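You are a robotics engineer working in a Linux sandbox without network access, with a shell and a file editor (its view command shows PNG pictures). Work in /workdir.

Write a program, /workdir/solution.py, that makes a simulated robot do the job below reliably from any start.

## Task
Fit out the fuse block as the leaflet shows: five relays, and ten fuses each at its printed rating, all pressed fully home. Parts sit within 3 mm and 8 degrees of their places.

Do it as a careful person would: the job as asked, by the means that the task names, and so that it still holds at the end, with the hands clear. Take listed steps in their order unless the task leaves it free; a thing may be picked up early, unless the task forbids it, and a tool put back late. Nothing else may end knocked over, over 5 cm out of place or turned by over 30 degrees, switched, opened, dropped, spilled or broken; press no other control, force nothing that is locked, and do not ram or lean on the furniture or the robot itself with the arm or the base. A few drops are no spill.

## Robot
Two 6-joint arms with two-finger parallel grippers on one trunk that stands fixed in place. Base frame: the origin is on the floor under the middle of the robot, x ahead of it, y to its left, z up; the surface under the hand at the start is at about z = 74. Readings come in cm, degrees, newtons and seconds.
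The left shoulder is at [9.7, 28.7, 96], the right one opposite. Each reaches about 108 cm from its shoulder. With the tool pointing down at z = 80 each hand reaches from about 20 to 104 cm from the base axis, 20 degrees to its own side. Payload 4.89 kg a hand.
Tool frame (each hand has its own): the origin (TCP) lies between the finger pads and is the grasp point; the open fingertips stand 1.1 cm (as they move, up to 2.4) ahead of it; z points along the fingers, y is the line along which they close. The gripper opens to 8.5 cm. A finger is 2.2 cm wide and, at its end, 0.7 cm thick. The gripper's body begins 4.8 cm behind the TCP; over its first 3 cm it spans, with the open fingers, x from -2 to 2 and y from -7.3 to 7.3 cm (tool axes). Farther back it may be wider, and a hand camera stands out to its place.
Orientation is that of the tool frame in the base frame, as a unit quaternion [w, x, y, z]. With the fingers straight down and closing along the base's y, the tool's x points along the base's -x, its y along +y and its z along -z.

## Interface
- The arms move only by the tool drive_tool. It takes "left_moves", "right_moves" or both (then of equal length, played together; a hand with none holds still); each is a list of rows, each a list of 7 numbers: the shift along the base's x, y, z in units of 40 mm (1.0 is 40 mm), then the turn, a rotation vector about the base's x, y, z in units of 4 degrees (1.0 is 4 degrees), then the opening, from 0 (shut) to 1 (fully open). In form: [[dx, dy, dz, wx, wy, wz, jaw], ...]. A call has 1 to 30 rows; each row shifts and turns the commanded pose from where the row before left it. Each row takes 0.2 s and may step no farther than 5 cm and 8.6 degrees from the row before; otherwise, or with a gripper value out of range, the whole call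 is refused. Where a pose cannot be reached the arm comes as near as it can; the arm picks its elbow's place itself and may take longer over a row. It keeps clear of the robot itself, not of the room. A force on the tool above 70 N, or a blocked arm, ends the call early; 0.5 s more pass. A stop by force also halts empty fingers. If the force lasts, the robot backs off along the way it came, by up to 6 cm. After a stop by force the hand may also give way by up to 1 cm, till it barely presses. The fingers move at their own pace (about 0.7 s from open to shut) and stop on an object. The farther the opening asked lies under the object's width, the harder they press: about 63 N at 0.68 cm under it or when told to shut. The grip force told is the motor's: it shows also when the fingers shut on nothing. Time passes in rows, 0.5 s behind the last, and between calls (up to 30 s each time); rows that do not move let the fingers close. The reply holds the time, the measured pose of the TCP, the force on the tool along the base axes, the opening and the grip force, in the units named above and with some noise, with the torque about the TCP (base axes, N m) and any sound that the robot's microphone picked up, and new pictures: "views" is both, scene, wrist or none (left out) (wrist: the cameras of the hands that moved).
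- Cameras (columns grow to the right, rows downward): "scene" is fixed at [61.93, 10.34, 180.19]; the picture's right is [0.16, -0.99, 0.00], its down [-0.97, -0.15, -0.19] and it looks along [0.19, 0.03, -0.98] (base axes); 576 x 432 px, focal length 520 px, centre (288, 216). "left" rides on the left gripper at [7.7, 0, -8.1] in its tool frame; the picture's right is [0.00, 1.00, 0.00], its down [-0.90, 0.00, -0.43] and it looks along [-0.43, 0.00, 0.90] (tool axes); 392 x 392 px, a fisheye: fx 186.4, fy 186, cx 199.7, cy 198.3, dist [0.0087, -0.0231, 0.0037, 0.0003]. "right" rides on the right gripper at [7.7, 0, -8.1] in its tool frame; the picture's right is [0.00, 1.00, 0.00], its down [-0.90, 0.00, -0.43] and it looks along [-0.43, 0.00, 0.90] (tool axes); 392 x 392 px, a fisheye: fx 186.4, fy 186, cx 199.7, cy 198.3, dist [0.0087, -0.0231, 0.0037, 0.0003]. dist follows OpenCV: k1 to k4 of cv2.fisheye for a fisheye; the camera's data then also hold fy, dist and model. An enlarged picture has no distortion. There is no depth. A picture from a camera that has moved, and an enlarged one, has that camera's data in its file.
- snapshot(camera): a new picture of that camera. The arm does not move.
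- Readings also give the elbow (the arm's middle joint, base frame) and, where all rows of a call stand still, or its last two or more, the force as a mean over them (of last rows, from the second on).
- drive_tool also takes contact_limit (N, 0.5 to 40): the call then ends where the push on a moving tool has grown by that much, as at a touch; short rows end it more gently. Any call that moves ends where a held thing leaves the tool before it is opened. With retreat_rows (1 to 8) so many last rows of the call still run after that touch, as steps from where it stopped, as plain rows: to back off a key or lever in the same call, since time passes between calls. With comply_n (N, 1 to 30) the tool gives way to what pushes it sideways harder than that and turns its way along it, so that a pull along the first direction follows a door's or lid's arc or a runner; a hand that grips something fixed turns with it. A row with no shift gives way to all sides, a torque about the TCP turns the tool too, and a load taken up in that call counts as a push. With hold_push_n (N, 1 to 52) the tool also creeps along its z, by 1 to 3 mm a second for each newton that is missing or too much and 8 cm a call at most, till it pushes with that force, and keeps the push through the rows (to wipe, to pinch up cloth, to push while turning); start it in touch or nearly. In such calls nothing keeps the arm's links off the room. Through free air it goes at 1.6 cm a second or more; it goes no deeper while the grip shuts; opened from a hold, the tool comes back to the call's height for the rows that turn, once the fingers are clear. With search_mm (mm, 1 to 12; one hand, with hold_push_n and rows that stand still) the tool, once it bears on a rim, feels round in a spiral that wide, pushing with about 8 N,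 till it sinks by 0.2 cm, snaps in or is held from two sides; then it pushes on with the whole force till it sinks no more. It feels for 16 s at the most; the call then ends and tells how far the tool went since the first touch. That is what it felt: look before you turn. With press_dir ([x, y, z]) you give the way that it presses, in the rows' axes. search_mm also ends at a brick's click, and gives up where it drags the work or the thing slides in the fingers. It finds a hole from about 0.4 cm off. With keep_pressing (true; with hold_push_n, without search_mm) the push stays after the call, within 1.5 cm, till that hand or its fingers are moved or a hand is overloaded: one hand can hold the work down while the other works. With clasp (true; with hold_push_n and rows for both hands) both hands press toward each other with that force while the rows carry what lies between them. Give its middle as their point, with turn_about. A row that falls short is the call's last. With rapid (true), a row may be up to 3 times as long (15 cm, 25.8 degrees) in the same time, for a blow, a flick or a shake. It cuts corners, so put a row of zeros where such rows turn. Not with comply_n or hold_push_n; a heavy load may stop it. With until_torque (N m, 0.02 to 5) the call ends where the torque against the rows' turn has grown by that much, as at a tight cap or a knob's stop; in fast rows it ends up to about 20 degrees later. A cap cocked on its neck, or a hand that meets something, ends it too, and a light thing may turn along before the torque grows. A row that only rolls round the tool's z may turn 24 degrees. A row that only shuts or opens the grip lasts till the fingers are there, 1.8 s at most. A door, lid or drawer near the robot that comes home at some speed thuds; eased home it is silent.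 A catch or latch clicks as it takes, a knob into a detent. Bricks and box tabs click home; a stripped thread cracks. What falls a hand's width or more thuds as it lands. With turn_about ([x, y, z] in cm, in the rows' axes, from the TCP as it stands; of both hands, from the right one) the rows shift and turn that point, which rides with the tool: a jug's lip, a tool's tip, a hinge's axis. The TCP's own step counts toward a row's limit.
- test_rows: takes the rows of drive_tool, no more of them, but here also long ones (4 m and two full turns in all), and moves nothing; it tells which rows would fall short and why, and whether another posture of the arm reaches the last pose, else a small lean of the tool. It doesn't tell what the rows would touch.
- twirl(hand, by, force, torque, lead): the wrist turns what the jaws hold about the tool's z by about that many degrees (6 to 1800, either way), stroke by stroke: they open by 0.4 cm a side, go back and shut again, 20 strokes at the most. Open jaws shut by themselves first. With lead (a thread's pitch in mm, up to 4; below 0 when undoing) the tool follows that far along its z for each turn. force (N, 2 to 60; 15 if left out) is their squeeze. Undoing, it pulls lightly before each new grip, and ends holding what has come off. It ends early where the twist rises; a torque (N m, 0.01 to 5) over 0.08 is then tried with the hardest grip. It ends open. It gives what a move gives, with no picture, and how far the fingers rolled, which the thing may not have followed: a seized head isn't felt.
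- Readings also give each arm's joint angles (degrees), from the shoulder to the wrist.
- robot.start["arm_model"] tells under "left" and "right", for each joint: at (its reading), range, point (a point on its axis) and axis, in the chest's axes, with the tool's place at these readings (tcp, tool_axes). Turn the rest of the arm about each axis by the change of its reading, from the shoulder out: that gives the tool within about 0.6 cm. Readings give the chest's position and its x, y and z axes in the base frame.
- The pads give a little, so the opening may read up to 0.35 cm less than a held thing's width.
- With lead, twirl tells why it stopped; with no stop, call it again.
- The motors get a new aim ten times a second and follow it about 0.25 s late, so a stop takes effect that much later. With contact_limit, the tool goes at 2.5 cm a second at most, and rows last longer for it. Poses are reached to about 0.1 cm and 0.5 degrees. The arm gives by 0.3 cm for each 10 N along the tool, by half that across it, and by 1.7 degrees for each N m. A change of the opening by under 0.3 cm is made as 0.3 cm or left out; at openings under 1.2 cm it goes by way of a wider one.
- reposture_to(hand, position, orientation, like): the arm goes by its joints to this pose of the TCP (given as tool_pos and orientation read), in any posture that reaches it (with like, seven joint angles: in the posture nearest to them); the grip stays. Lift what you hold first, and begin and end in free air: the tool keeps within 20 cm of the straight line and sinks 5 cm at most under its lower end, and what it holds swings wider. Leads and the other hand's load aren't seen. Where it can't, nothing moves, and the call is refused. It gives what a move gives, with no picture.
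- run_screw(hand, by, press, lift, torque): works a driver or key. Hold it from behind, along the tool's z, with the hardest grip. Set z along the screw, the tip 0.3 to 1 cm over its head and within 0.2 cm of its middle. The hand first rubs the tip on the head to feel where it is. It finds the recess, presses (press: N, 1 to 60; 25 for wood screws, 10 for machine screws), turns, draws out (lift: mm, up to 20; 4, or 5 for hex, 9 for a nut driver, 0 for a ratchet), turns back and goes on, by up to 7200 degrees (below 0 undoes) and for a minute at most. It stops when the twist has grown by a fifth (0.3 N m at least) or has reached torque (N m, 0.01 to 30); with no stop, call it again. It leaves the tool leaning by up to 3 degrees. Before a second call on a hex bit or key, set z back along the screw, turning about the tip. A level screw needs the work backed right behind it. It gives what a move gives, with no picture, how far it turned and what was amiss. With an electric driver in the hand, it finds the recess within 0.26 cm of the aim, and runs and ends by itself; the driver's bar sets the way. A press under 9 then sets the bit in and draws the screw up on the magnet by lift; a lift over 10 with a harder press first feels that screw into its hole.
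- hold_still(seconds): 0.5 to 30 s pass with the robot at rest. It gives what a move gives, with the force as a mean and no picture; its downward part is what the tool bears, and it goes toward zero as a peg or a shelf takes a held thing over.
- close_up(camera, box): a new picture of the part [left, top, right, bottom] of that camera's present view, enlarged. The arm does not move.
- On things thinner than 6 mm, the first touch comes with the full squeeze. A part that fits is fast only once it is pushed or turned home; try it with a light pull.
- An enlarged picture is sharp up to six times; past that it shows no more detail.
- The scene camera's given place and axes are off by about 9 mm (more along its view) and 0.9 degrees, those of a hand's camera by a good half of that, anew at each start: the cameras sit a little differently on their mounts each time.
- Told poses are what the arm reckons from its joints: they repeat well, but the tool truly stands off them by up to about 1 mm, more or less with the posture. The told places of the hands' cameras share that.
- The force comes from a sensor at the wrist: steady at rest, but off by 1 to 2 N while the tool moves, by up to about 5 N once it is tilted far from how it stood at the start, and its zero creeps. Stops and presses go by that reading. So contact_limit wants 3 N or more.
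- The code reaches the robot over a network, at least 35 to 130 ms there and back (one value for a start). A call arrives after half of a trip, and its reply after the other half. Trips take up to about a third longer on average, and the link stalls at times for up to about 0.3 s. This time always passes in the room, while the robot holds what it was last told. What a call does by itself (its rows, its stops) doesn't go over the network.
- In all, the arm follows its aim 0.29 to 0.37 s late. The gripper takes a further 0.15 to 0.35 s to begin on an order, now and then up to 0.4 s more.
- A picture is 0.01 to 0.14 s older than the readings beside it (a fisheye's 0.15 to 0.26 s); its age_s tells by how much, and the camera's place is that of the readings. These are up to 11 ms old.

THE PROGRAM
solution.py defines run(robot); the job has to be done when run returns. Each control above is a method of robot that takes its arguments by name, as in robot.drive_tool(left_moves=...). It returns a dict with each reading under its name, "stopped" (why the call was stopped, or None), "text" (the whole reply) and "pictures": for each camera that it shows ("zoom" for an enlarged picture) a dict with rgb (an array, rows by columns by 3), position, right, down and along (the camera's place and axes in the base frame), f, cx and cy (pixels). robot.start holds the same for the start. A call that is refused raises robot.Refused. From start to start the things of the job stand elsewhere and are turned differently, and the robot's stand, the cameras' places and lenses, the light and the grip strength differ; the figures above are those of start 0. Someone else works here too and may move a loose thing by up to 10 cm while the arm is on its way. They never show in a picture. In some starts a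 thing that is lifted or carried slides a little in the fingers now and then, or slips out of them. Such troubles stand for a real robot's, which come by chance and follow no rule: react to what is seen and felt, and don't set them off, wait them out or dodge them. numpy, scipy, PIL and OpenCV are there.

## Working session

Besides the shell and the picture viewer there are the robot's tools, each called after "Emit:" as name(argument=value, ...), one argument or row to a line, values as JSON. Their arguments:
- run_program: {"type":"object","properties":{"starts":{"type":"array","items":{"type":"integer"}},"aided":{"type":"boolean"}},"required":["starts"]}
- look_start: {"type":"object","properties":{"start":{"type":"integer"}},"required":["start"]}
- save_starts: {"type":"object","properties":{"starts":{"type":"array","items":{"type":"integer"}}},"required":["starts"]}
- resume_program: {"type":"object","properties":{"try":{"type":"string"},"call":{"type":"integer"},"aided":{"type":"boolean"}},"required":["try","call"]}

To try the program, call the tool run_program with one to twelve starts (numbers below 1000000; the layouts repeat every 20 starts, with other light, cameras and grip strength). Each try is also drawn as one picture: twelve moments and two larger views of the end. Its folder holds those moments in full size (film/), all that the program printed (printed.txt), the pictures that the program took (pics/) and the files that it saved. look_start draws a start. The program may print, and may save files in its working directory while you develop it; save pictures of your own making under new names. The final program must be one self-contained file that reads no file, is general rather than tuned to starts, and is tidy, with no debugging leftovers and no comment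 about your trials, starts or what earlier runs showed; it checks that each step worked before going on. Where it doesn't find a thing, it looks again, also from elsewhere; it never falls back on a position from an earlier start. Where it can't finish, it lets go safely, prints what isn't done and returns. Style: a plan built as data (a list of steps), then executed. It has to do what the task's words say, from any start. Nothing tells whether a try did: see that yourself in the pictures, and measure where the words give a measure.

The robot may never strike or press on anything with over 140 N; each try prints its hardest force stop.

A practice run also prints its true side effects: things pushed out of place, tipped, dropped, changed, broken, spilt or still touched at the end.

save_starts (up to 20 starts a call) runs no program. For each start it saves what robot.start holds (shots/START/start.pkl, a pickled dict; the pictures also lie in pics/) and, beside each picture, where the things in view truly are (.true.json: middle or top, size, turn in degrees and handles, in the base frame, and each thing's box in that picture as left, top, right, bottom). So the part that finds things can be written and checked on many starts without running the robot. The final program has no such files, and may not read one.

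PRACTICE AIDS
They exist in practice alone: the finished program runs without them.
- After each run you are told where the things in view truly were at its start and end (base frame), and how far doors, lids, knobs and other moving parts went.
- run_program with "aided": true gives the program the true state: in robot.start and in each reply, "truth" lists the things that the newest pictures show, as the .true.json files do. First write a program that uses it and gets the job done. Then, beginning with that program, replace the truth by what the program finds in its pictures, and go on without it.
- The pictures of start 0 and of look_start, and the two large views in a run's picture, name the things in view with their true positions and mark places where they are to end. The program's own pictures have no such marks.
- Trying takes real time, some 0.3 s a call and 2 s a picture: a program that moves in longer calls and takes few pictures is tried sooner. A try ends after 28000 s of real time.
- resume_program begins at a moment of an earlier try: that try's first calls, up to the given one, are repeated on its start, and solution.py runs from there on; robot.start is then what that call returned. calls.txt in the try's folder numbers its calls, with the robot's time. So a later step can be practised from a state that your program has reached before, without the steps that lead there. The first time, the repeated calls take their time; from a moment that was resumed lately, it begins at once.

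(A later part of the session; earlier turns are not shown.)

```bash
cd /workdir; ls; wc -l src/*.py
```

```text
ba.py
mont.py
pics
runs
shots
solution.py
src
start0
t.py
t2.py
t_kin.py
v
   255 src/bench.py
     9 src/data.py
    73 src/dev.py
   118 src/fit0.py
   112 src/hand.py
   168 src/job.py
   148 src/kin.py
    25 src/look.py
    28 src/mock.py
   197 src/moves.py
   115 src/parts.py
   173 src/planner.py
   107 src/reach.py
   196 src/shapes.py
    30 src/show.py
   159 src/stock.py
    55 src/trial.py
   238 src/vision.py
    16 src/world.py
  2222 total
```

```bash
cd /workdir/src; cat kin.py shapes.py vision.py
```

```text
import collections
import contextlib
import copy
import itertools

import cv2
import numpy as np
from scipy.optimize import least_squares
from scipy.spatial import ConvexHull
from scipy.spatial.transform import Rotation

# ---------------------------------------------------------------- poses (4x4, cm)

EX, EY, EZ = np.eye(3)
DOWN = np.diag([-1.0, 1.0, -1.0])


def unit(v):
    v = np.asarray(v, float)
    return v / np.linalg.norm(v)


def rot(axis, degrees):
    return cv2.Rodrigues(unit(axis) * np.radians(degrees))[0]


def pose(R=None, p=(0, 0, 0)):
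    T = np.eye(4)
    if R is not None:
        T[:3, :3] = R
    T[:3, 3] = p
    return T


def inv(T):
    return pose(T[:3, :3].T, -T[:3, :3].T @ T[:3, 3])


def apply(T, points):
    return np.asarray(points, float) @ T[:3, :3].T + T[:3, 3]


def shifted(T, d):
    return pose(T[:3, :3], T[:3, 3] + d)


def twist(v):
    """The pose of a shift (cm) and a rotation vector (rad)."""
    return pose(cv2.Rodrigues(np.asarray(v[3:6], float))[0], v[:3])


def rotvec(R):
    return Rotation.from_matrix(R).as_rotvec()


def swung(T, about, old, new):
    """The pose turned about a point by the least that takes one direction to another."""
    axis = np.cross(old, new)
    R = cv2.Rodrigues(axis / (np.linalg.norm(axis) + 1e-12) * np.arctan2(np.linalg.norm(axis), old @ new))[0]
    return pose(R, about - R @ about) @ T


def gap(A, B):
    """Distance (cm) and angle (degrees) between two poses."""
    return np.linalg.norm(A[:3, 3] - B[:3, 3]), np.degrees(np.linalg.norm(rotvec(A[:3, :3] @ B[:3, :3].T)))


def blend(A, B, share):
    turn = cv2.Rodrigues(share * rotvec(B[:3, :3] @ A[:3, :3].T))[0]
    return pose(turn @ A[:3, :3], A[:3, 3] + share * (B[:3, 3] - A[:3, 3]))


def between(A, B, step):
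    """Poses on the straight way from A to B, without A."""
    off, angle = gap(A, B)
    n = int(max(1, np.ceil(off / step), np.ceil(angle / 6)))
    return [blend(A, B, (i + 1) / n) for i in range(n)]


# ---------------------------------------------------------------- arm kinematics

class Kinematics:
    """One six-joint arm (three parallel middle joints), sized from the robot's own description."""

    def __init__(self, start, side):
        model = start["arm_model"][side]
        chest = pose(np.array(start["chest axes"]).T, start["chest position"])
        self.used = [i for i, a in enumerate(model["axis"]) if np.linalg.norm(a) > 0.5]
        self.limits = np.array(model["range"])[self.used]
        point = apply(chest, np.array(model["point"])[self.used])
        lateral = unit(chest[:3, :3] @ model["axis"][self.used[1]])
        tool_z = unit(chest[:3, :3] @ model["tool_axes"][2])
        tcp = apply(chest, model["tcp"])
        wrist_axis = unit(chest[:3, :3] @ model["axis"][self.used[4]])

        def across(d):
            return np.linalg.norm(d - lateral * (d @ lateral))

        self.mirror = np.array([1.0, 1.0 if side == "right" else -1.0, 1.0])
        self.base = point[0]
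        self.upper, self.fore = across(point[2] - point[1]), across(point[3] - point[2])
        self.offset = abs((point[4] - point[0]) @ lateral)
        self.wrist = abs((tcp - point[4]) @ wrist_axis)
        self.hand = (tcp - point[4]) @ tool_z

    def fk(self, q):
        """Tool poses (n, 4, 4) for joint angles (n, 6)."""
        q = np.radians(np.atleast_2d(q))
        pitch = q[:, 1] + q[:, 2] - q[:, 3]
        swing = Rotation.from_euler("z", q[:, :1]).as_matrix()
        R = swing @ Rotation.from_euler("YXZ", np.c_[pitch, np.pi / 2 - q[:, 4], -q[:, 5]]).as_matrix() @ DOWN
        R = R * self.mirror[:, None] * self.mirror
        T = np.tile(np.eye(4), (len(q), 1, 1))
        T[:, :3, :3] = R
        T[:, :3, 3] = self.joints(np.degrees(q))[:, -1] + self.hand * R[:, :, 2]
        return T

    def joints(self, q):
        """Elbow, first, second and third wrist joint (n, 4, 3)."""
        q = np.radians(np.atleast_2d(q))
        a, b, pitch = q[:, 1], q[:, 1] + q[:, 2], q[:, 1] + q[:, 2] - q[:, 3]
        zero = np.zeros(len(q))
        elbow = self.upper * np.c_[np.sin(a), zero, np.cos(a)]
        first = elbow + self.fore * np.c_[np.sin(b), zero, np.cos(b)]
        second = first + self.offset * EY
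        third = second + self.wrist * np.c_[np.cos(pitch), zero, -np.sin(pitch)]
        swing = Rotation.from_euler("z", q[:, :1]).as_matrix()
        local = np.stack([elbow, first, second, third], 1)
        return self.base + np.einsum("nij,nkj->nki", swing, local) * self.mirror

    def ik(self, T):
        """Elbow-up joint angles (n, 6) for tool poses, and how far each stays from the arm's limits (degrees)."""
        T = np.asarray(T).reshape(-1, 4, 4)
        R = T[:, :3, :3] * self.mirror[:, None] * self.mirror
        w = (T[:, :3, 3] - self.hand * T[:, :3, 2] - self.base) * self.mirror
        radius = np.maximum(np.hypot(w[:, 0], w[:, 1]), self.offset + 1e-3)
        swing = np.arctan2(w[:, 1], w[:, 0]) - np.arcsin(self.offset / radius)
        M = Rotation.from_euler("z", -swing[:, None]).as_matrix() @ R @ DOWN
        pitch = np.arctan2(M[:, 0, 2], M[:, 2, 2])
        lean = np.arcsin(np.clip(-M[:, 1, 2], -1, 1))
        roll = np.arctan2(M[:, 1, 0], M[:, 1, 1])
        r = np.sqrt(radius ** 2 - self.offset ** 2) - self.wrist * np.cos(pitch)
        h = w[:, 2] + self.wrist * np.sin(pitch)
        bend = np.arccos(np.clip((r * r + h * h - self.upper ** 2 - self.fore ** 2) / (2 * self.upper * self.fore), -1, 1))
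        lift = np.arctan2(r, h) - np.arctan2(self.fore * np.sin(bend), self.upper + self.fore * np.cos(bend))
        q = np.degrees(np.c_[swing, lift, bend, lift + bend - pitch, np.pi / 2 - lean, -roll])
        room = np.minimum(q - self.limits[:, 0], self.limits[:, 1] - q).min(1)
        return q, np.minimum(room, 75.0 - np.abs(q[:, 4] - 90.0))
from kin import *  # build: drop

# ---------------------------------------------------------------- shapes (cm)

CORNERS = np.array(list(itertools.product((1.0, -1.0), repeat=3)))


def cuboid(low, high, bevel=0.0):
    middle, half = np.add(high, low) / 2, np.subtract(high, low) / 2
    if not bevel:
        return middle + CORNERS * half
    return middle + np.concatenate([CORNERS * (half - bevel * (1 - e)) for e in np.eye(3)])


def blade(x, half_width, length):
    outline = ((half_width, 0.0), (half_width, 0.15 - length), (half_width - 0.12, -length))
    return np.array([(x + s * a, t * 0.04, z) for a, z in outline for s in (1, -1) for t in (1, -1)])


def drum(*rings):
    angles = np.radians(np.arange(0, 360, 10))
    return np.array([(r * np.cos(a), r * np.sin(a), z) for r, z in rings for a in angles])


def marks(points, tangents, contrast=1):
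    """Edge rows for lines on an upward face; with contrast, it is brighter to the right of each tangent."""
    up = np.tile(EZ, (len(points), 1))
    return np.c_[points, tangents, up, 0 * up, np.full(len(points), contrast)]


def hollow(x, y, half_x, half_y, z=0.0, step=0.2, contrast=1):
    """Edge rows for the rim of a rectangle in an upward face; with contrast, of a dark one."""
    points, tangents = [], []
    for tangent, length, away in ((EX, half_x, half_y), (EY, half_y, half_x), (-EX, half_x, half_y), (-EY, half_y, half_x)):
        n = max(1, int(2 * length / step) - 1)
        for t in np.linspace(-length, length, n + 2)[1:-1]:
            points.append(np.array([x, y, z]) + t * tangent + away * np.cross(tangent, EZ))
            tangents.append(tangent)
    return marks(np.array(points), np.array(tangents), contrast)


class Shape:
    """Convex solids (the body, then the metal pins) and points along their edges.

    An edge row holds a point, the tangent, the normals of the two faces that meet there, and whether the
    way of the contrast is known.
    """

    def __init__(self, body, pins=(), extra=(), step=0.16, exact_pins=True):
        self.body, self.pins = list(body), list(pins)
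        self.planes, rows = [], list(extra)
        for corners in self.body + self.pins * exact_pins:
            hull = ConvexHull(corners)
            self.planes.append(np.unique(hull.equations.round(5), axis=0))
            normals = hull.equations[:, :3]
            for face, k in itertools.product(range(len(normals)), range(3)):
                other = hull.neighbors[face, k]
                a, b = corners[np.delete(hull.simplices[face], k)]
                length = np.linalg.norm(b - a)
                if other > face and normals[face] @ normals[other] < 0.9999 and length > 0.17:
                    n = max(1, int(length / step))
                    points = a + (b - a) * (np.arange(n)[:, None] + 0.5) / n
                    rows.append(np.c_[points, np.tile(np.r_[(b - a) / length, normals[face], normals[other], 0], (n, 1))])
        self.edges = np.concatenate(rows)
        self.corners = np.concatenate(self.body + self.pins)
        self.middle = (self.corners.max(0) + self.corners.min(0)) / 2

    def boxes(self, T):
        return [Box(T, np.concatenate(solids).min(0), np.concatenate(solids).max(0)) for solids in (self.body, self.pins)]

    def resting(self, R, point):
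        """The pose in which the shape, turned by R, stands on a level surface with its middle over a point."""
        corners = self.corners @ R.T
        return pose(R, point - np.r_[(R @ self.middle)[:2], corners[:, 2].min()])

    def printed(self, rows):
        other = copy.copy(self)
        other.edges = np.concatenate([self.edges, rows])
        return other

    def seen_edges(self, T, eye, blinds=()):
        """The edge rows that an eye sees of the shape at T, past the boxes given."""
        local = apply(inv(T), eye)
        e = self.edges
        a, b = ((local - e[:, :3]) * e[:, 6:9]).sum(1), ((local - e[:, :3]) * e[:, 9:12]).sum(1)
        sharp = (e[:, 6:9] * e[:, 9:12]).sum(1) < 0.8
        e = e[(np.maximum(a, b) > 0) & (sharp | (a * b < 0))]
        for planes in self.planes:
            e = e[~behind(e[:, :3], local, planes, -0.012)]
        for box in blinds:
            e = e[~behind(apply(T, e[:, :3]), eye, box.planes(), 0.05)]
        return e


def behind(points, eye, planes, grow=0.0):
    """Which points a convex solid hides from an eye."""
    a = points @ planes[:, :3].T + planes[:, 3] - grow
    b = planes[:, :3] @ eye + planes[:, 3] - grow
    t = a / (a - b + 1e-12)
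    enter, leave = np.where(a > b, t, 0.0).max(1, initial=0.0), np.where(a <= b, t, 1.0).min(1, initial=1.0)
    return enter < leave


class Box:
    """A box in a frame, with the room that the hand should leave round it."""

    def __init__(self, frame, low, high, berth=0.0):
        self.T = frame @ pose(p=np.add(high, low) / 2)
        self.half = np.abs(np.subtract(high, low)) / 2
        self.berth = berth

    def moved(self, T):
        return Box(T @ self.T, -self.half, self.half, self.berth)

    def corners(self):
        return apply(self.T, CORNERS * self.half)

    def planes(self):
        normals = np.r_[self.T[:3, :3].T, -self.T[:3, :3].T]
        return np.c_[normals, -normals @ self.T[:3, 3] - np.tile(self.half, 2)]


# ---------------------------------------------------------------- the parts; z = 0 is the face that seats

TEST_POINTS = [hollow(x, 0, 0.105, 0.105, 2.19, 0.06, contrast=0) for x in (1.14, -1.14)]
FUSE = Shape([cuboid((-1.4, -0.39, 0), (1.4, 0.39, 2.05), 0.08), cuboid((-1.45, -0.44, 1.94), (1.45, 0.44, 2.14))],
             [blade(x, 0.405, 1.27) for x in (0.81, -0.81)], TEST_POINTS, step=0.12)
RELAY_PINS = ((0, 0.84, 0), (0, -0.84, 0), (0.84, 0, 90), (-0.7, 0, 0))
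PIN_BUNDLE = [cuboid((-0.9, -0.9, -1.1), (0.9, 0.9, 0))]
CUBE = Shape([cuboid((-1.4, -1.4, 0), (1.4, 1.4, 2.6), 0.15)], PIN_BUNDLE, exact_pins=False)
CAN = Shape([drum((1.46, 0.3), (1.46, 2.96), (1.343, 3.2)), drum((1.49, 0), (1.49, 0.3))], PIN_BUNDLE, exact_pins=False)

# ---------------------------------------------------------------- the fixtures; z = 0 is the face that parts rest on

BLOCK_HEIGHT, RACK_HEIGHT = 4.38, 1.73
RACK_OFFSET = 29.2
FUSE_SEATS = [(-2.2, (4.5 - i) * 2.6) for i in range(10)]
RELAY_SEATS = [(3.4, (2 - i) * 5.2) for i in range(5)]
HOLDER_SLOTS = [(x, (2.5 - i) * 2.6) for x in (2.5, -2.5) for i in range(6)]
TRAY_POCKETS = [(x, (1 - i) * 5.0) for x in (2.5, -2.5) for i in range(3)]

# Name, height, half size of the body and of the flange, and the bolts.
FIXTURE_SIZES = [("block", BLOCK_HEIGHT, (6.2, 14.1), (6.3, 16.5), list(itertools.product((5, -5), (15.4, -15.4)))),
                 ("holder", RACK_HEIGHT, (4.65, 7.9), (4.65, 9.7), [(0, 9.1), (0, -9.1)]),
                 ("tray", RACK_HEIGHT, (4.8, 7.45), (4.8, 9.2), [(0, 8.5), (0, -8.5)])]

BLOCK_SLOTS = [(x + dx, y, 0.418, 0.077) for x, y in FUSE_SEATS for dx in (0.81, -0.81)] + [
    (x + dx, y + dy, *((0.077, 0.332) if turn else (0.332, 0.077))) for x, y in RELAY_SEATS for dx, dy, turn in RELAY_PINS]
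BLOCK_RIMS = [hollow(x, y, a + flare, b + flare, z, 0.25) for x, y, a, b in BLOCK_SLOTS for flare, z in ((0.12, 0), (0, -0.14))]
BLOCK_PRINT_Z = -0.12
BLOCK_OUTLINE = Shape([cuboid((-6.1, -14.1, -4.1), (6.1, 14.1, BLOCK_PRINT_Z))], step=0.4)
BLOCK = Shape([cuboid((-6.1, -14.1, -4.1), (6.1, 14.1, -0.2))], extra=BLOCK_RIMS, step=100)
HOLDER = Shape([cuboid((-4.65, -7.9, -1.45), (4.65, 7.9, 0))], extra=[hollow(x, y, 1.31, 0.15) for x, y in HOLDER_SLOTS], step=0.5)
TRAY = Shape([cuboid((-4.8, -7.45, -1.45), (4.8, 7.45, 0))], extra=[hollow(x, y, 1.13, 1.05, step=0.3) for x, y in TRAY_POCKETS], step=0.5)

LEAFLET_SIZE, LEAFLET_SLOPE = (42.0, 29.7), 64.0


def leaflet_board(length):
    """The lowest part of the leaflet's board; the origin is the middle of the edge that it stands on."""
    return apply(pose(rot(EY, -LEAFLET_SLOPE)), cuboid((0, -LEAFLET_SIZE[0] / 2, -0.05), (length, LEAFLET_SIZE[0] / 2, 0)))


LEAFLET, LEAFLET_FOOT = (Shape([leaflet_board(length)], step=0.7) for length in (LEAFLET_SIZE[1], 9))

# ---------------------------------------------------------------- the gripper, in the tool's frame

FULL_OPENING = 8.5
PAD_HALF_WIDTH, PAD_LENGTH = 1.1, 3.75


def fingertip(opening):
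    """How far the fingertips stand ahead of the TCP."""
    return np.sqrt(5.715 ** 2 - (opening / 2 - 0.5) ** 2) - 3.2


def gripper_boxes(opening, width=None):
    """The hand's boxes; with a width, the fingers fill all that they sweep between it and the opening."""
    width = opening if width is None else width
    tip, inner, outer, tool = fingertip(width), width / 2, opening / 2, np.eye(4)
    boxes = [Box(tool, (-2.0, -outer - 4.2, -4.8), (2.0, outer + 4.2, tip - 5.4), 0.2),
             Box(tool, (-2.0, -7.3, -10.2), (2.0, 7.3, -4.8), 0.3),
             Box(tool, (-5.6, -2.0, -12.2), (-3.2, 2.0, -8.3), 0.5),
             Box(pose(rot(EY, -25), (8.0, 0, -10.1)), (-1.5, -1.4, -1.3), (1.5, 1.4, 1.3), 0.4),
             Box(pose(rot(EY, -25), (5.2, 0, -11.7)), (-1.8, -0.7, -0.5), (1.8, 0.7, 0.5), 0.4)]
    for s in (1, -1):
        boxes += [Box(tool, (-PAD_HALF_WIDTH, s * inner, tip - PAD_LENGTH), (PAD_HALF_WIDTH, s * (outer + 0.75), tip)),
                  Box(tool, (-0.75, s * (inner + 0.75), tip - 4.0), (0.75, s * (outer + 1.35), tip - 0.65)),
                  Box(tool, (-1.5, s * (inner + 0.1), tip - 5.4), (1.5, s * (outer + 3.15), tip - 3.9), 0.1)]
    return boxes


def blind_boxes(opening):
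    """The boxes of the hand that stand in its own camera's picture."""
    boxes = gripper_boxes(opening)
    return boxes[:2] + boxes[5:]
from shapes import *  # build: drop

# ---------------------------------------------------------------- pictures


def camera_pose(picture):
    axes = np.c_[picture["right"], picture["down"], picture["along"]]
    return pose(Rotation.from_matrix(axes).as_matrix(), picture["position"])


def project(lens, local):
    """Array indices (column, row) of points given in a camera's frame."""
    xy, z = local[..., :2], local[..., 2:]
    if lens.get("model") == "fisheye":
        r = np.linalg.norm(xy, axis=-1, keepdims=True) + 1e-9
        angle = np.minimum(np.arctan2(r, z), 1.6)
        xy = xy / r * angle * (1 + sum(k * angle ** (2 * i + 2) for i, k in enumerate(lens["dist"])))
    else:
        xy = xy / np.maximum(z, 0.1)
    return xy * (lens["f"], lens.get("fy", lens["f"])) + (lens["cx"] - 0.5, lens["cy"] - 0.5)


class View:
    """A picture, its camera's pose, and the boxes of the hand that carries the camera."""

    def __init__(self, picture, T, hand_boxes=(), inside=None):
        self.lens = picture
        self.rgb = np.asarray(picture["rgb"], np.float32)
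        self.smooth = cv2.GaussianBlur(self.rgb, (0, 0), 0.7)
        self.T, self.eye = T, T[:3, 3]
        self.hand_boxes = list(hand_boxes)
        self.inside = np.ones(self.rgb.shape[:2], np.uint8) if inside is None else inside

    def pixel(self, points):
        return project(self.lens, apply(inv(self.T), points))

    def sample(self, pixels, image=None):
        grid = pixels.reshape(len(pixels), -1, 2).astype(np.float32)
        out = cv2.remap(self.smooth if image is None else image, grid[..., 0], grid[..., 1], cv2.INTER_LINEAR)
        return out.reshape(pixels.shape[:-1] + out.shape[2:])

    def scale(self, point):
        """Pixels per cm across the line of sight at a point."""
        side = unit(np.cross(point - self.eye, self.T[:3, 1]))
        return np.linalg.norm(np.subtract(*self.pixel([point, point + 0.1 * side]))) * 10

    def square_on(self, frame, half, step):
        """The picture as a camera in the same place would take it that faced the xy plane of a frame."""
        nx, ny = (int(h / step) for h in np.broadcast_to(half, 2))
        x, y = np.meshgrid(np.arange(-nx, nx + 1) * step, np.arange(ny, -ny - 1, -1) * step)
        pixels = self.pixel(apply(frame, np.stack([x, y, 0 * x], -1)))
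        blur = 0.45 * step * self.scale(frame[:3, 3])
        source = cv2.GaussianBlur(self.rgb, (0, 0), blur) if blur > 0.5 else self.rgb
        inside = self.sample(pixels, self.inside * np.float32(1)) > 0.99
        eye = apply(inv(frame), self.eye)
        lens = dict(rgb=self.sample(pixels, source), f=eye[2] / step, cx=nx + 0.5 + eye[0] / step, cy=ny + 0.5 - eye[1] / step)
        return View(lens, pose(frame[:3, :3] * (1, -1, -1), self.eye), self.hand_boxes, inside.astype(np.uint8))

    def on_plane(self, pixels, point, normal=EZ):
        """Where the rays of a plain picture's pixels meet a plane."""
        xy = (np.asarray(pixels, float) + 0.5 - (self.lens["cx"], self.lens["cy"])) / self.lens["f"]
        rays = np.concatenate([xy, np.ones_like(xy[..., :1])], -1) @ self.T[:3, :3].T
        return self.eye + rays * (((point - self.eye) @ normal) / (rays @ normal))[..., None]

    def cover(self, solids, grow=0):
        """Mask of a plain picture's pixels that the solids (each a set of corners) cover."""
        mask = np.zeros(self.inside.shape, np.uint8)
        for corners in solids:
            local = apply(inv(self.T), corners)
            near, far = local[local[:, 2] < 0.5], local[local[:, 2] >= 0.5]
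            if len(far):
                cuts = [a + (b - a) * (0.5 - a[2]) / (b[2] - a[2]) for a in near for b in far]
                hull = cv2.convexHull(project(self.lens, np.array([*far, *cuts])).astype(np.float32))
                cv2.fillConvexPoly(mask, np.round(hull * 4).astype(np.int32), 1, shift=2)
        if grow:
            mask = cv2.dilate(mask, cv2.getStructuringElement(cv2.MORPH_ELLIPSE, (2 * grow + 1, 2 * grow + 1)))
        return mask > 0

    def free(self, boxes=(), grow=2):
        """Mask of the pixels that show neither the hand nor any of the boxes."""
        return (self.inside > 0) & ~self.cover([box.corners() for box in self.hand_boxes + list(boxes)], grow)


# ---------------------------------------------------------------- fitting a shape to a picture's edges


def edge_pixels(view, T, edges):
    """The pixels of edge rows, and the unit normals there (toward the brighter side, where that is known)."""
    at = view.pixel(apply(T, edges[:, :3]))
    along = view.pixel(apply(T, edges[:, :3] + 0.01 * edges[:, 3:6])) - at
    along /= np.linalg.norm(along, axis=1, keepdims=True) + 1e-12
    return at, along[:, ::-1] * (-1, 1)


def nearest_edges(view, at, normals, signed, reach):
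    """How far along each normal the likeliest edge lies, and how much it is to be trusted."""
    offsets = np.arange(-reach - 1, reach + 1.01, 0.5)
    line = at[:, None] + offsets[:, None] * normals[:, None]
    along = normals[:, None, ::-1] * (1, -1)
    profile = sum(view.sample(line + k * along) for k in (-1.2, 0, 1.2)) / 3
    rise = profile[:, 2:] - profile[:, :-2]
    slope = np.where(signed[:, None], rise.mean(2), np.sqrt((rise ** 2).mean(2)))
    before, here, after = slope[:, :-2], slope[:, 1:-1], slope[:, 2:]
    offsets = offsets[2:-2]
    merit = (here >= after) * (here > before) * (here > 1.2) * np.sqrt(np.abs(here)) * np.exp(-(offsets / reach) ** 2)
    i, k = np.arange(len(at)), merit.argmax(1)
    bend = np.minimum(before[i, k] - 2 * here[i, k] + after[i, k], -1e-6)
    found = merit[i, k] > 0
    offset = np.where(found, offsets[k] + 0.25 * (before[i, k] - after[i, k]) / bend, 0.0)
    return offset, found * np.minimum(1.0, here[i, k] / 5)


def fit_pose(view, shape, T, spread, blinds=(), reach=0.15, frame=None):
    """Moves a shape's pose till its edges lie on the picture's.

    spread gives the expected error along (cm) and about (degrees) the axes of a frame; reach is how far
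    off (cm) the edges may be at first. Returns the pose and the share of the edges that agree with it.
    """
    frame = pose(p=apply(T, shape.middle)) if frame is None else frame
    spread = np.r_[spread[:3], np.radians(spread[3:])]
    prior, local = np.diag(spread ** -2.0), inv(frame) @ T
    scale = view.scale(frame[:3, 3])
    finest = max(1.5, 0.035 * scale)
    widest = max(finest, reach * scale)
    size = np.array(view.inside.shape[::-1])

    def placed(x):
        return frame @ twist(x) @ local

    def visible(x):
        edges = shape.seen_edges(placed(x), view.eye, view.hand_boxes + list(blinds))
        at = view.pixel(apply(placed(x), edges[:, :3]))
        return edges[((at > widest + 2) & (at < size - widest - 3)).all(1)]

    def descend(x, edges, widths):
        for wide in widths:
            at, normals = edge_pixels(view, placed(x), edges)
            offset, trust = nearest_edges(view, at, normals, edges[:, 12] != 0, wide)
            J = np.stack([((view.pixel(apply(placed(x + 1e-5 * e), edges[:, :3])) - at) * normals).sum(1) / 1e-5
                          for e in np.eye(6)], 1)
            step = np.zeros(6)
            for _ in range(6):
                miss = offset - J @ step
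                weight = trust / (1 + (3 * miss / wide) ** 2) ** 2 / (0.7 * wide) ** 2
                step = np.linalg.solve(J.T @ (weight[:, None] * J) + prior, J.T @ (weight * offset) - prior @ x)
            x = x + step
        return float(np.mean(trust * (np.abs(miss) < 0.6 * finest))), x

    edges = visible(np.zeros(6))
    if len(edges) < 15:
        return T, 0.0
    starts = [np.zeros(6)] + [s * reach * np.eye(6)[k] for k in range(3) if spread[k] >= reach for s in (0.7, -0.7)]
    tries = [descend(x, edges, np.geomspace(widest, finest, 6)) for x in starts]
    _, x = max(tries, key=lambda result: result[0] - 0.004 * result[1] @ prior @ result[1])
    edges = visible(x)
    if len(edges) < 15:
        return T, 0.0
    score, x = descend(x, edges, (1.5 * finest, finest, finest))
    return placed(x), score


def edge_field(flat):
    """Per pixel the doubled angle of the edge there, as a vector that is near 1 long on a clear edge."""
    image = np.log(flat.smooth + 25)
    gx, gy = cv2.Sobel(image, cv2.CV_32F, 1, 0) / 8, cv2.Sobel(image, cv2.CV_32F, 0, 1) / 8
    xx, yy, xy = (gx * gx).mean(2), (gy * gy).mean(2), (gx * gy).mean(2)
    return np.stack([xx - yy, 2 * xy], -1) / (xx + yy + 0.04 ** 2)[..., None]


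def search(flat, shape, poses, radius, body=None, pins=None, blinds=()):
    """Slides a shape over a square-on picture, from each of the poses, and ranks the best place of each.

    body and pins are maps (-1 to 1) of how much each pixel looks like these. Returns (score, pose) pairs.
    """
    free = flat.free(blinds) & (cv2.erode(flat.inside, np.ones((5, 5), np.uint8)) > 0)
    blank = np.zeros(free.shape, np.float32)
    maps = np.dstack([edge_field(flat), blank if body is None else body, blank if pins is None else pins])
    maps = (maps * free[..., None]).astype(np.float32)
    normal, results = flat.T[:3, 2], []
    for T in poses:
        middle = apply(T, shape.middle)
        slide = max(1, int(radius * flat.scale(middle)))
        edges = shape.seen_edges(T, flat.eye)
        at, normals = edge_pixels(flat, T, edges)
        at = np.round(at).astype(int)
        shown = ((at >= 0) & (at < free.shape[::-1])).all(1)
        if shown.sum() < 15:
            continue
        at, normals = at[shown], normals[shown]
        template = np.zeros(maps.shape, np.float32)
        doubled = np.c_[normals[:, 0] ** 2 - normals[:, 1] ** 2, 2 * normals[:, 0] * normals[:, 1]]
        np.add.at(template[..., :2], (at[:, 1], at[:, 0]), doubled / len(at))
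        solid = flat.cover([apply(T, c) for c in shape.body])
        metal = flat.cover([apply(T, c) for c in shape.pins]) & ~solid
        rim = (cv2.dilate(solid.astype(np.uint8), np.ones((7, 7), np.uint8)) > 0) & ~solid & ~metal
        template[..., 2] = 0.6 * solid / max(1, solid.sum()) - 0.4 * rim / max(1, rim.sum())
        template[..., 3] = 0.4 * metal / max(1, metal.sum(), 0.08 * solid.sum())
        x, y, w, h = cv2.boundingRect(template.any(2).astype(np.uint8))
        window = cv2.copyMakeBorder(maps, slide, slide, slide, slide, cv2.BORDER_CONSTANT)[y:y + h + 2 * slide, x:x + w + 2 * slide]
        _, score, _, best = cv2.minMaxLoc(cv2.matchTemplate(window, template[y:y + h, x:x + w], cv2.TM_CCORR))
        place = flat.on_plane(flat.pixel(middle) + np.subtract(best, slide), middle, normal)
        results.append((score, shifted(T, place - middle)))
    return sorted(results, key=lambda result: -result[0])


def learn_print(view, T, middle, half, count):
    """Edge rows for the clearest printed edges within a rectangle on the upward face of a shape at T."""
    face = T @ pose(p=middle)
    step = 1 / view.scale(face[:3, 3])
    flat = view.square_on(face, half, step)
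    grey = flat.smooth.mean(2)
    gx, gy = cv2.Sobel(grey, cv2.CV_32F, 1, 0) / 8, cv2.Sobel(grey, cv2.CV_32F, 0, 1) / 8
    slope = np.hypot(gx, gy) * cv2.erode(flat.free(grow=4).astype(np.uint8), np.ones((7, 7), np.uint8), borderValue=0)
    rows, columns = np.nonzero(slope > max(3.0, 0.45 * np.percentile(slope, 99.5)))
    if len(rows) < count:
        return np.zeros((0, 13))
    pick = np.linspace(0, len(rows) - 1, count).astype(int)
    rows, columns = rows[pick], columns[pick]
    at, normals = np.c_[columns, rows].astype(float), np.c_[gx[rows, columns], gy[rows, columns]] / slope[rows, columns, None]
    offset, trust = nearest_edges(flat, at, normals, np.ones(count, bool), 2.5)
    points = apply(inv(T), flat.on_plane(at + offset[:, None] * normals, face[:3, 3], face[:3, 2]))
    return marks(points, np.c_[normals[:, ::-1], np.zeros(count)])[trust > 0.5]


def traced(view, shape, T):
    """The shape with just the edges that a picture shows of it at T, each set where the picture has it, and its print."""
    edges = shape.seen_edges(T, view.eye, view.hand_boxes)
    at, normals = edge_pixels(view, T, edges)
    offset, trust = nearest_edges(view, at, normals, edges[:, 12] != 0, 3.0)
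    points = apply(T, edges[:, :3])
    depth = (points - view.eye) @ view.T[:3, 2]
    edges[:, :3] = apply(inv(T), points + (normals * (offset * depth / view.lens["f"])[:, None]) @ view.T[:3, :2].T)
    edges[:, 6:12] = np.r_[unit(apply(inv(T), view.eye)), 0, 0, 0]
    copied, top = copy.copy(shape), shape.corners.max(0)
    copied.planes, copied.edges = [], edges[trust > 0.5]
    if unit(apply(inv(T), view.eye) - top * EZ)[2] > 0.3:
        copied = copied.printed(learn_print(view, T, top * EZ, np.minimum(top[:2], 1.0), 80))
    return copied
```

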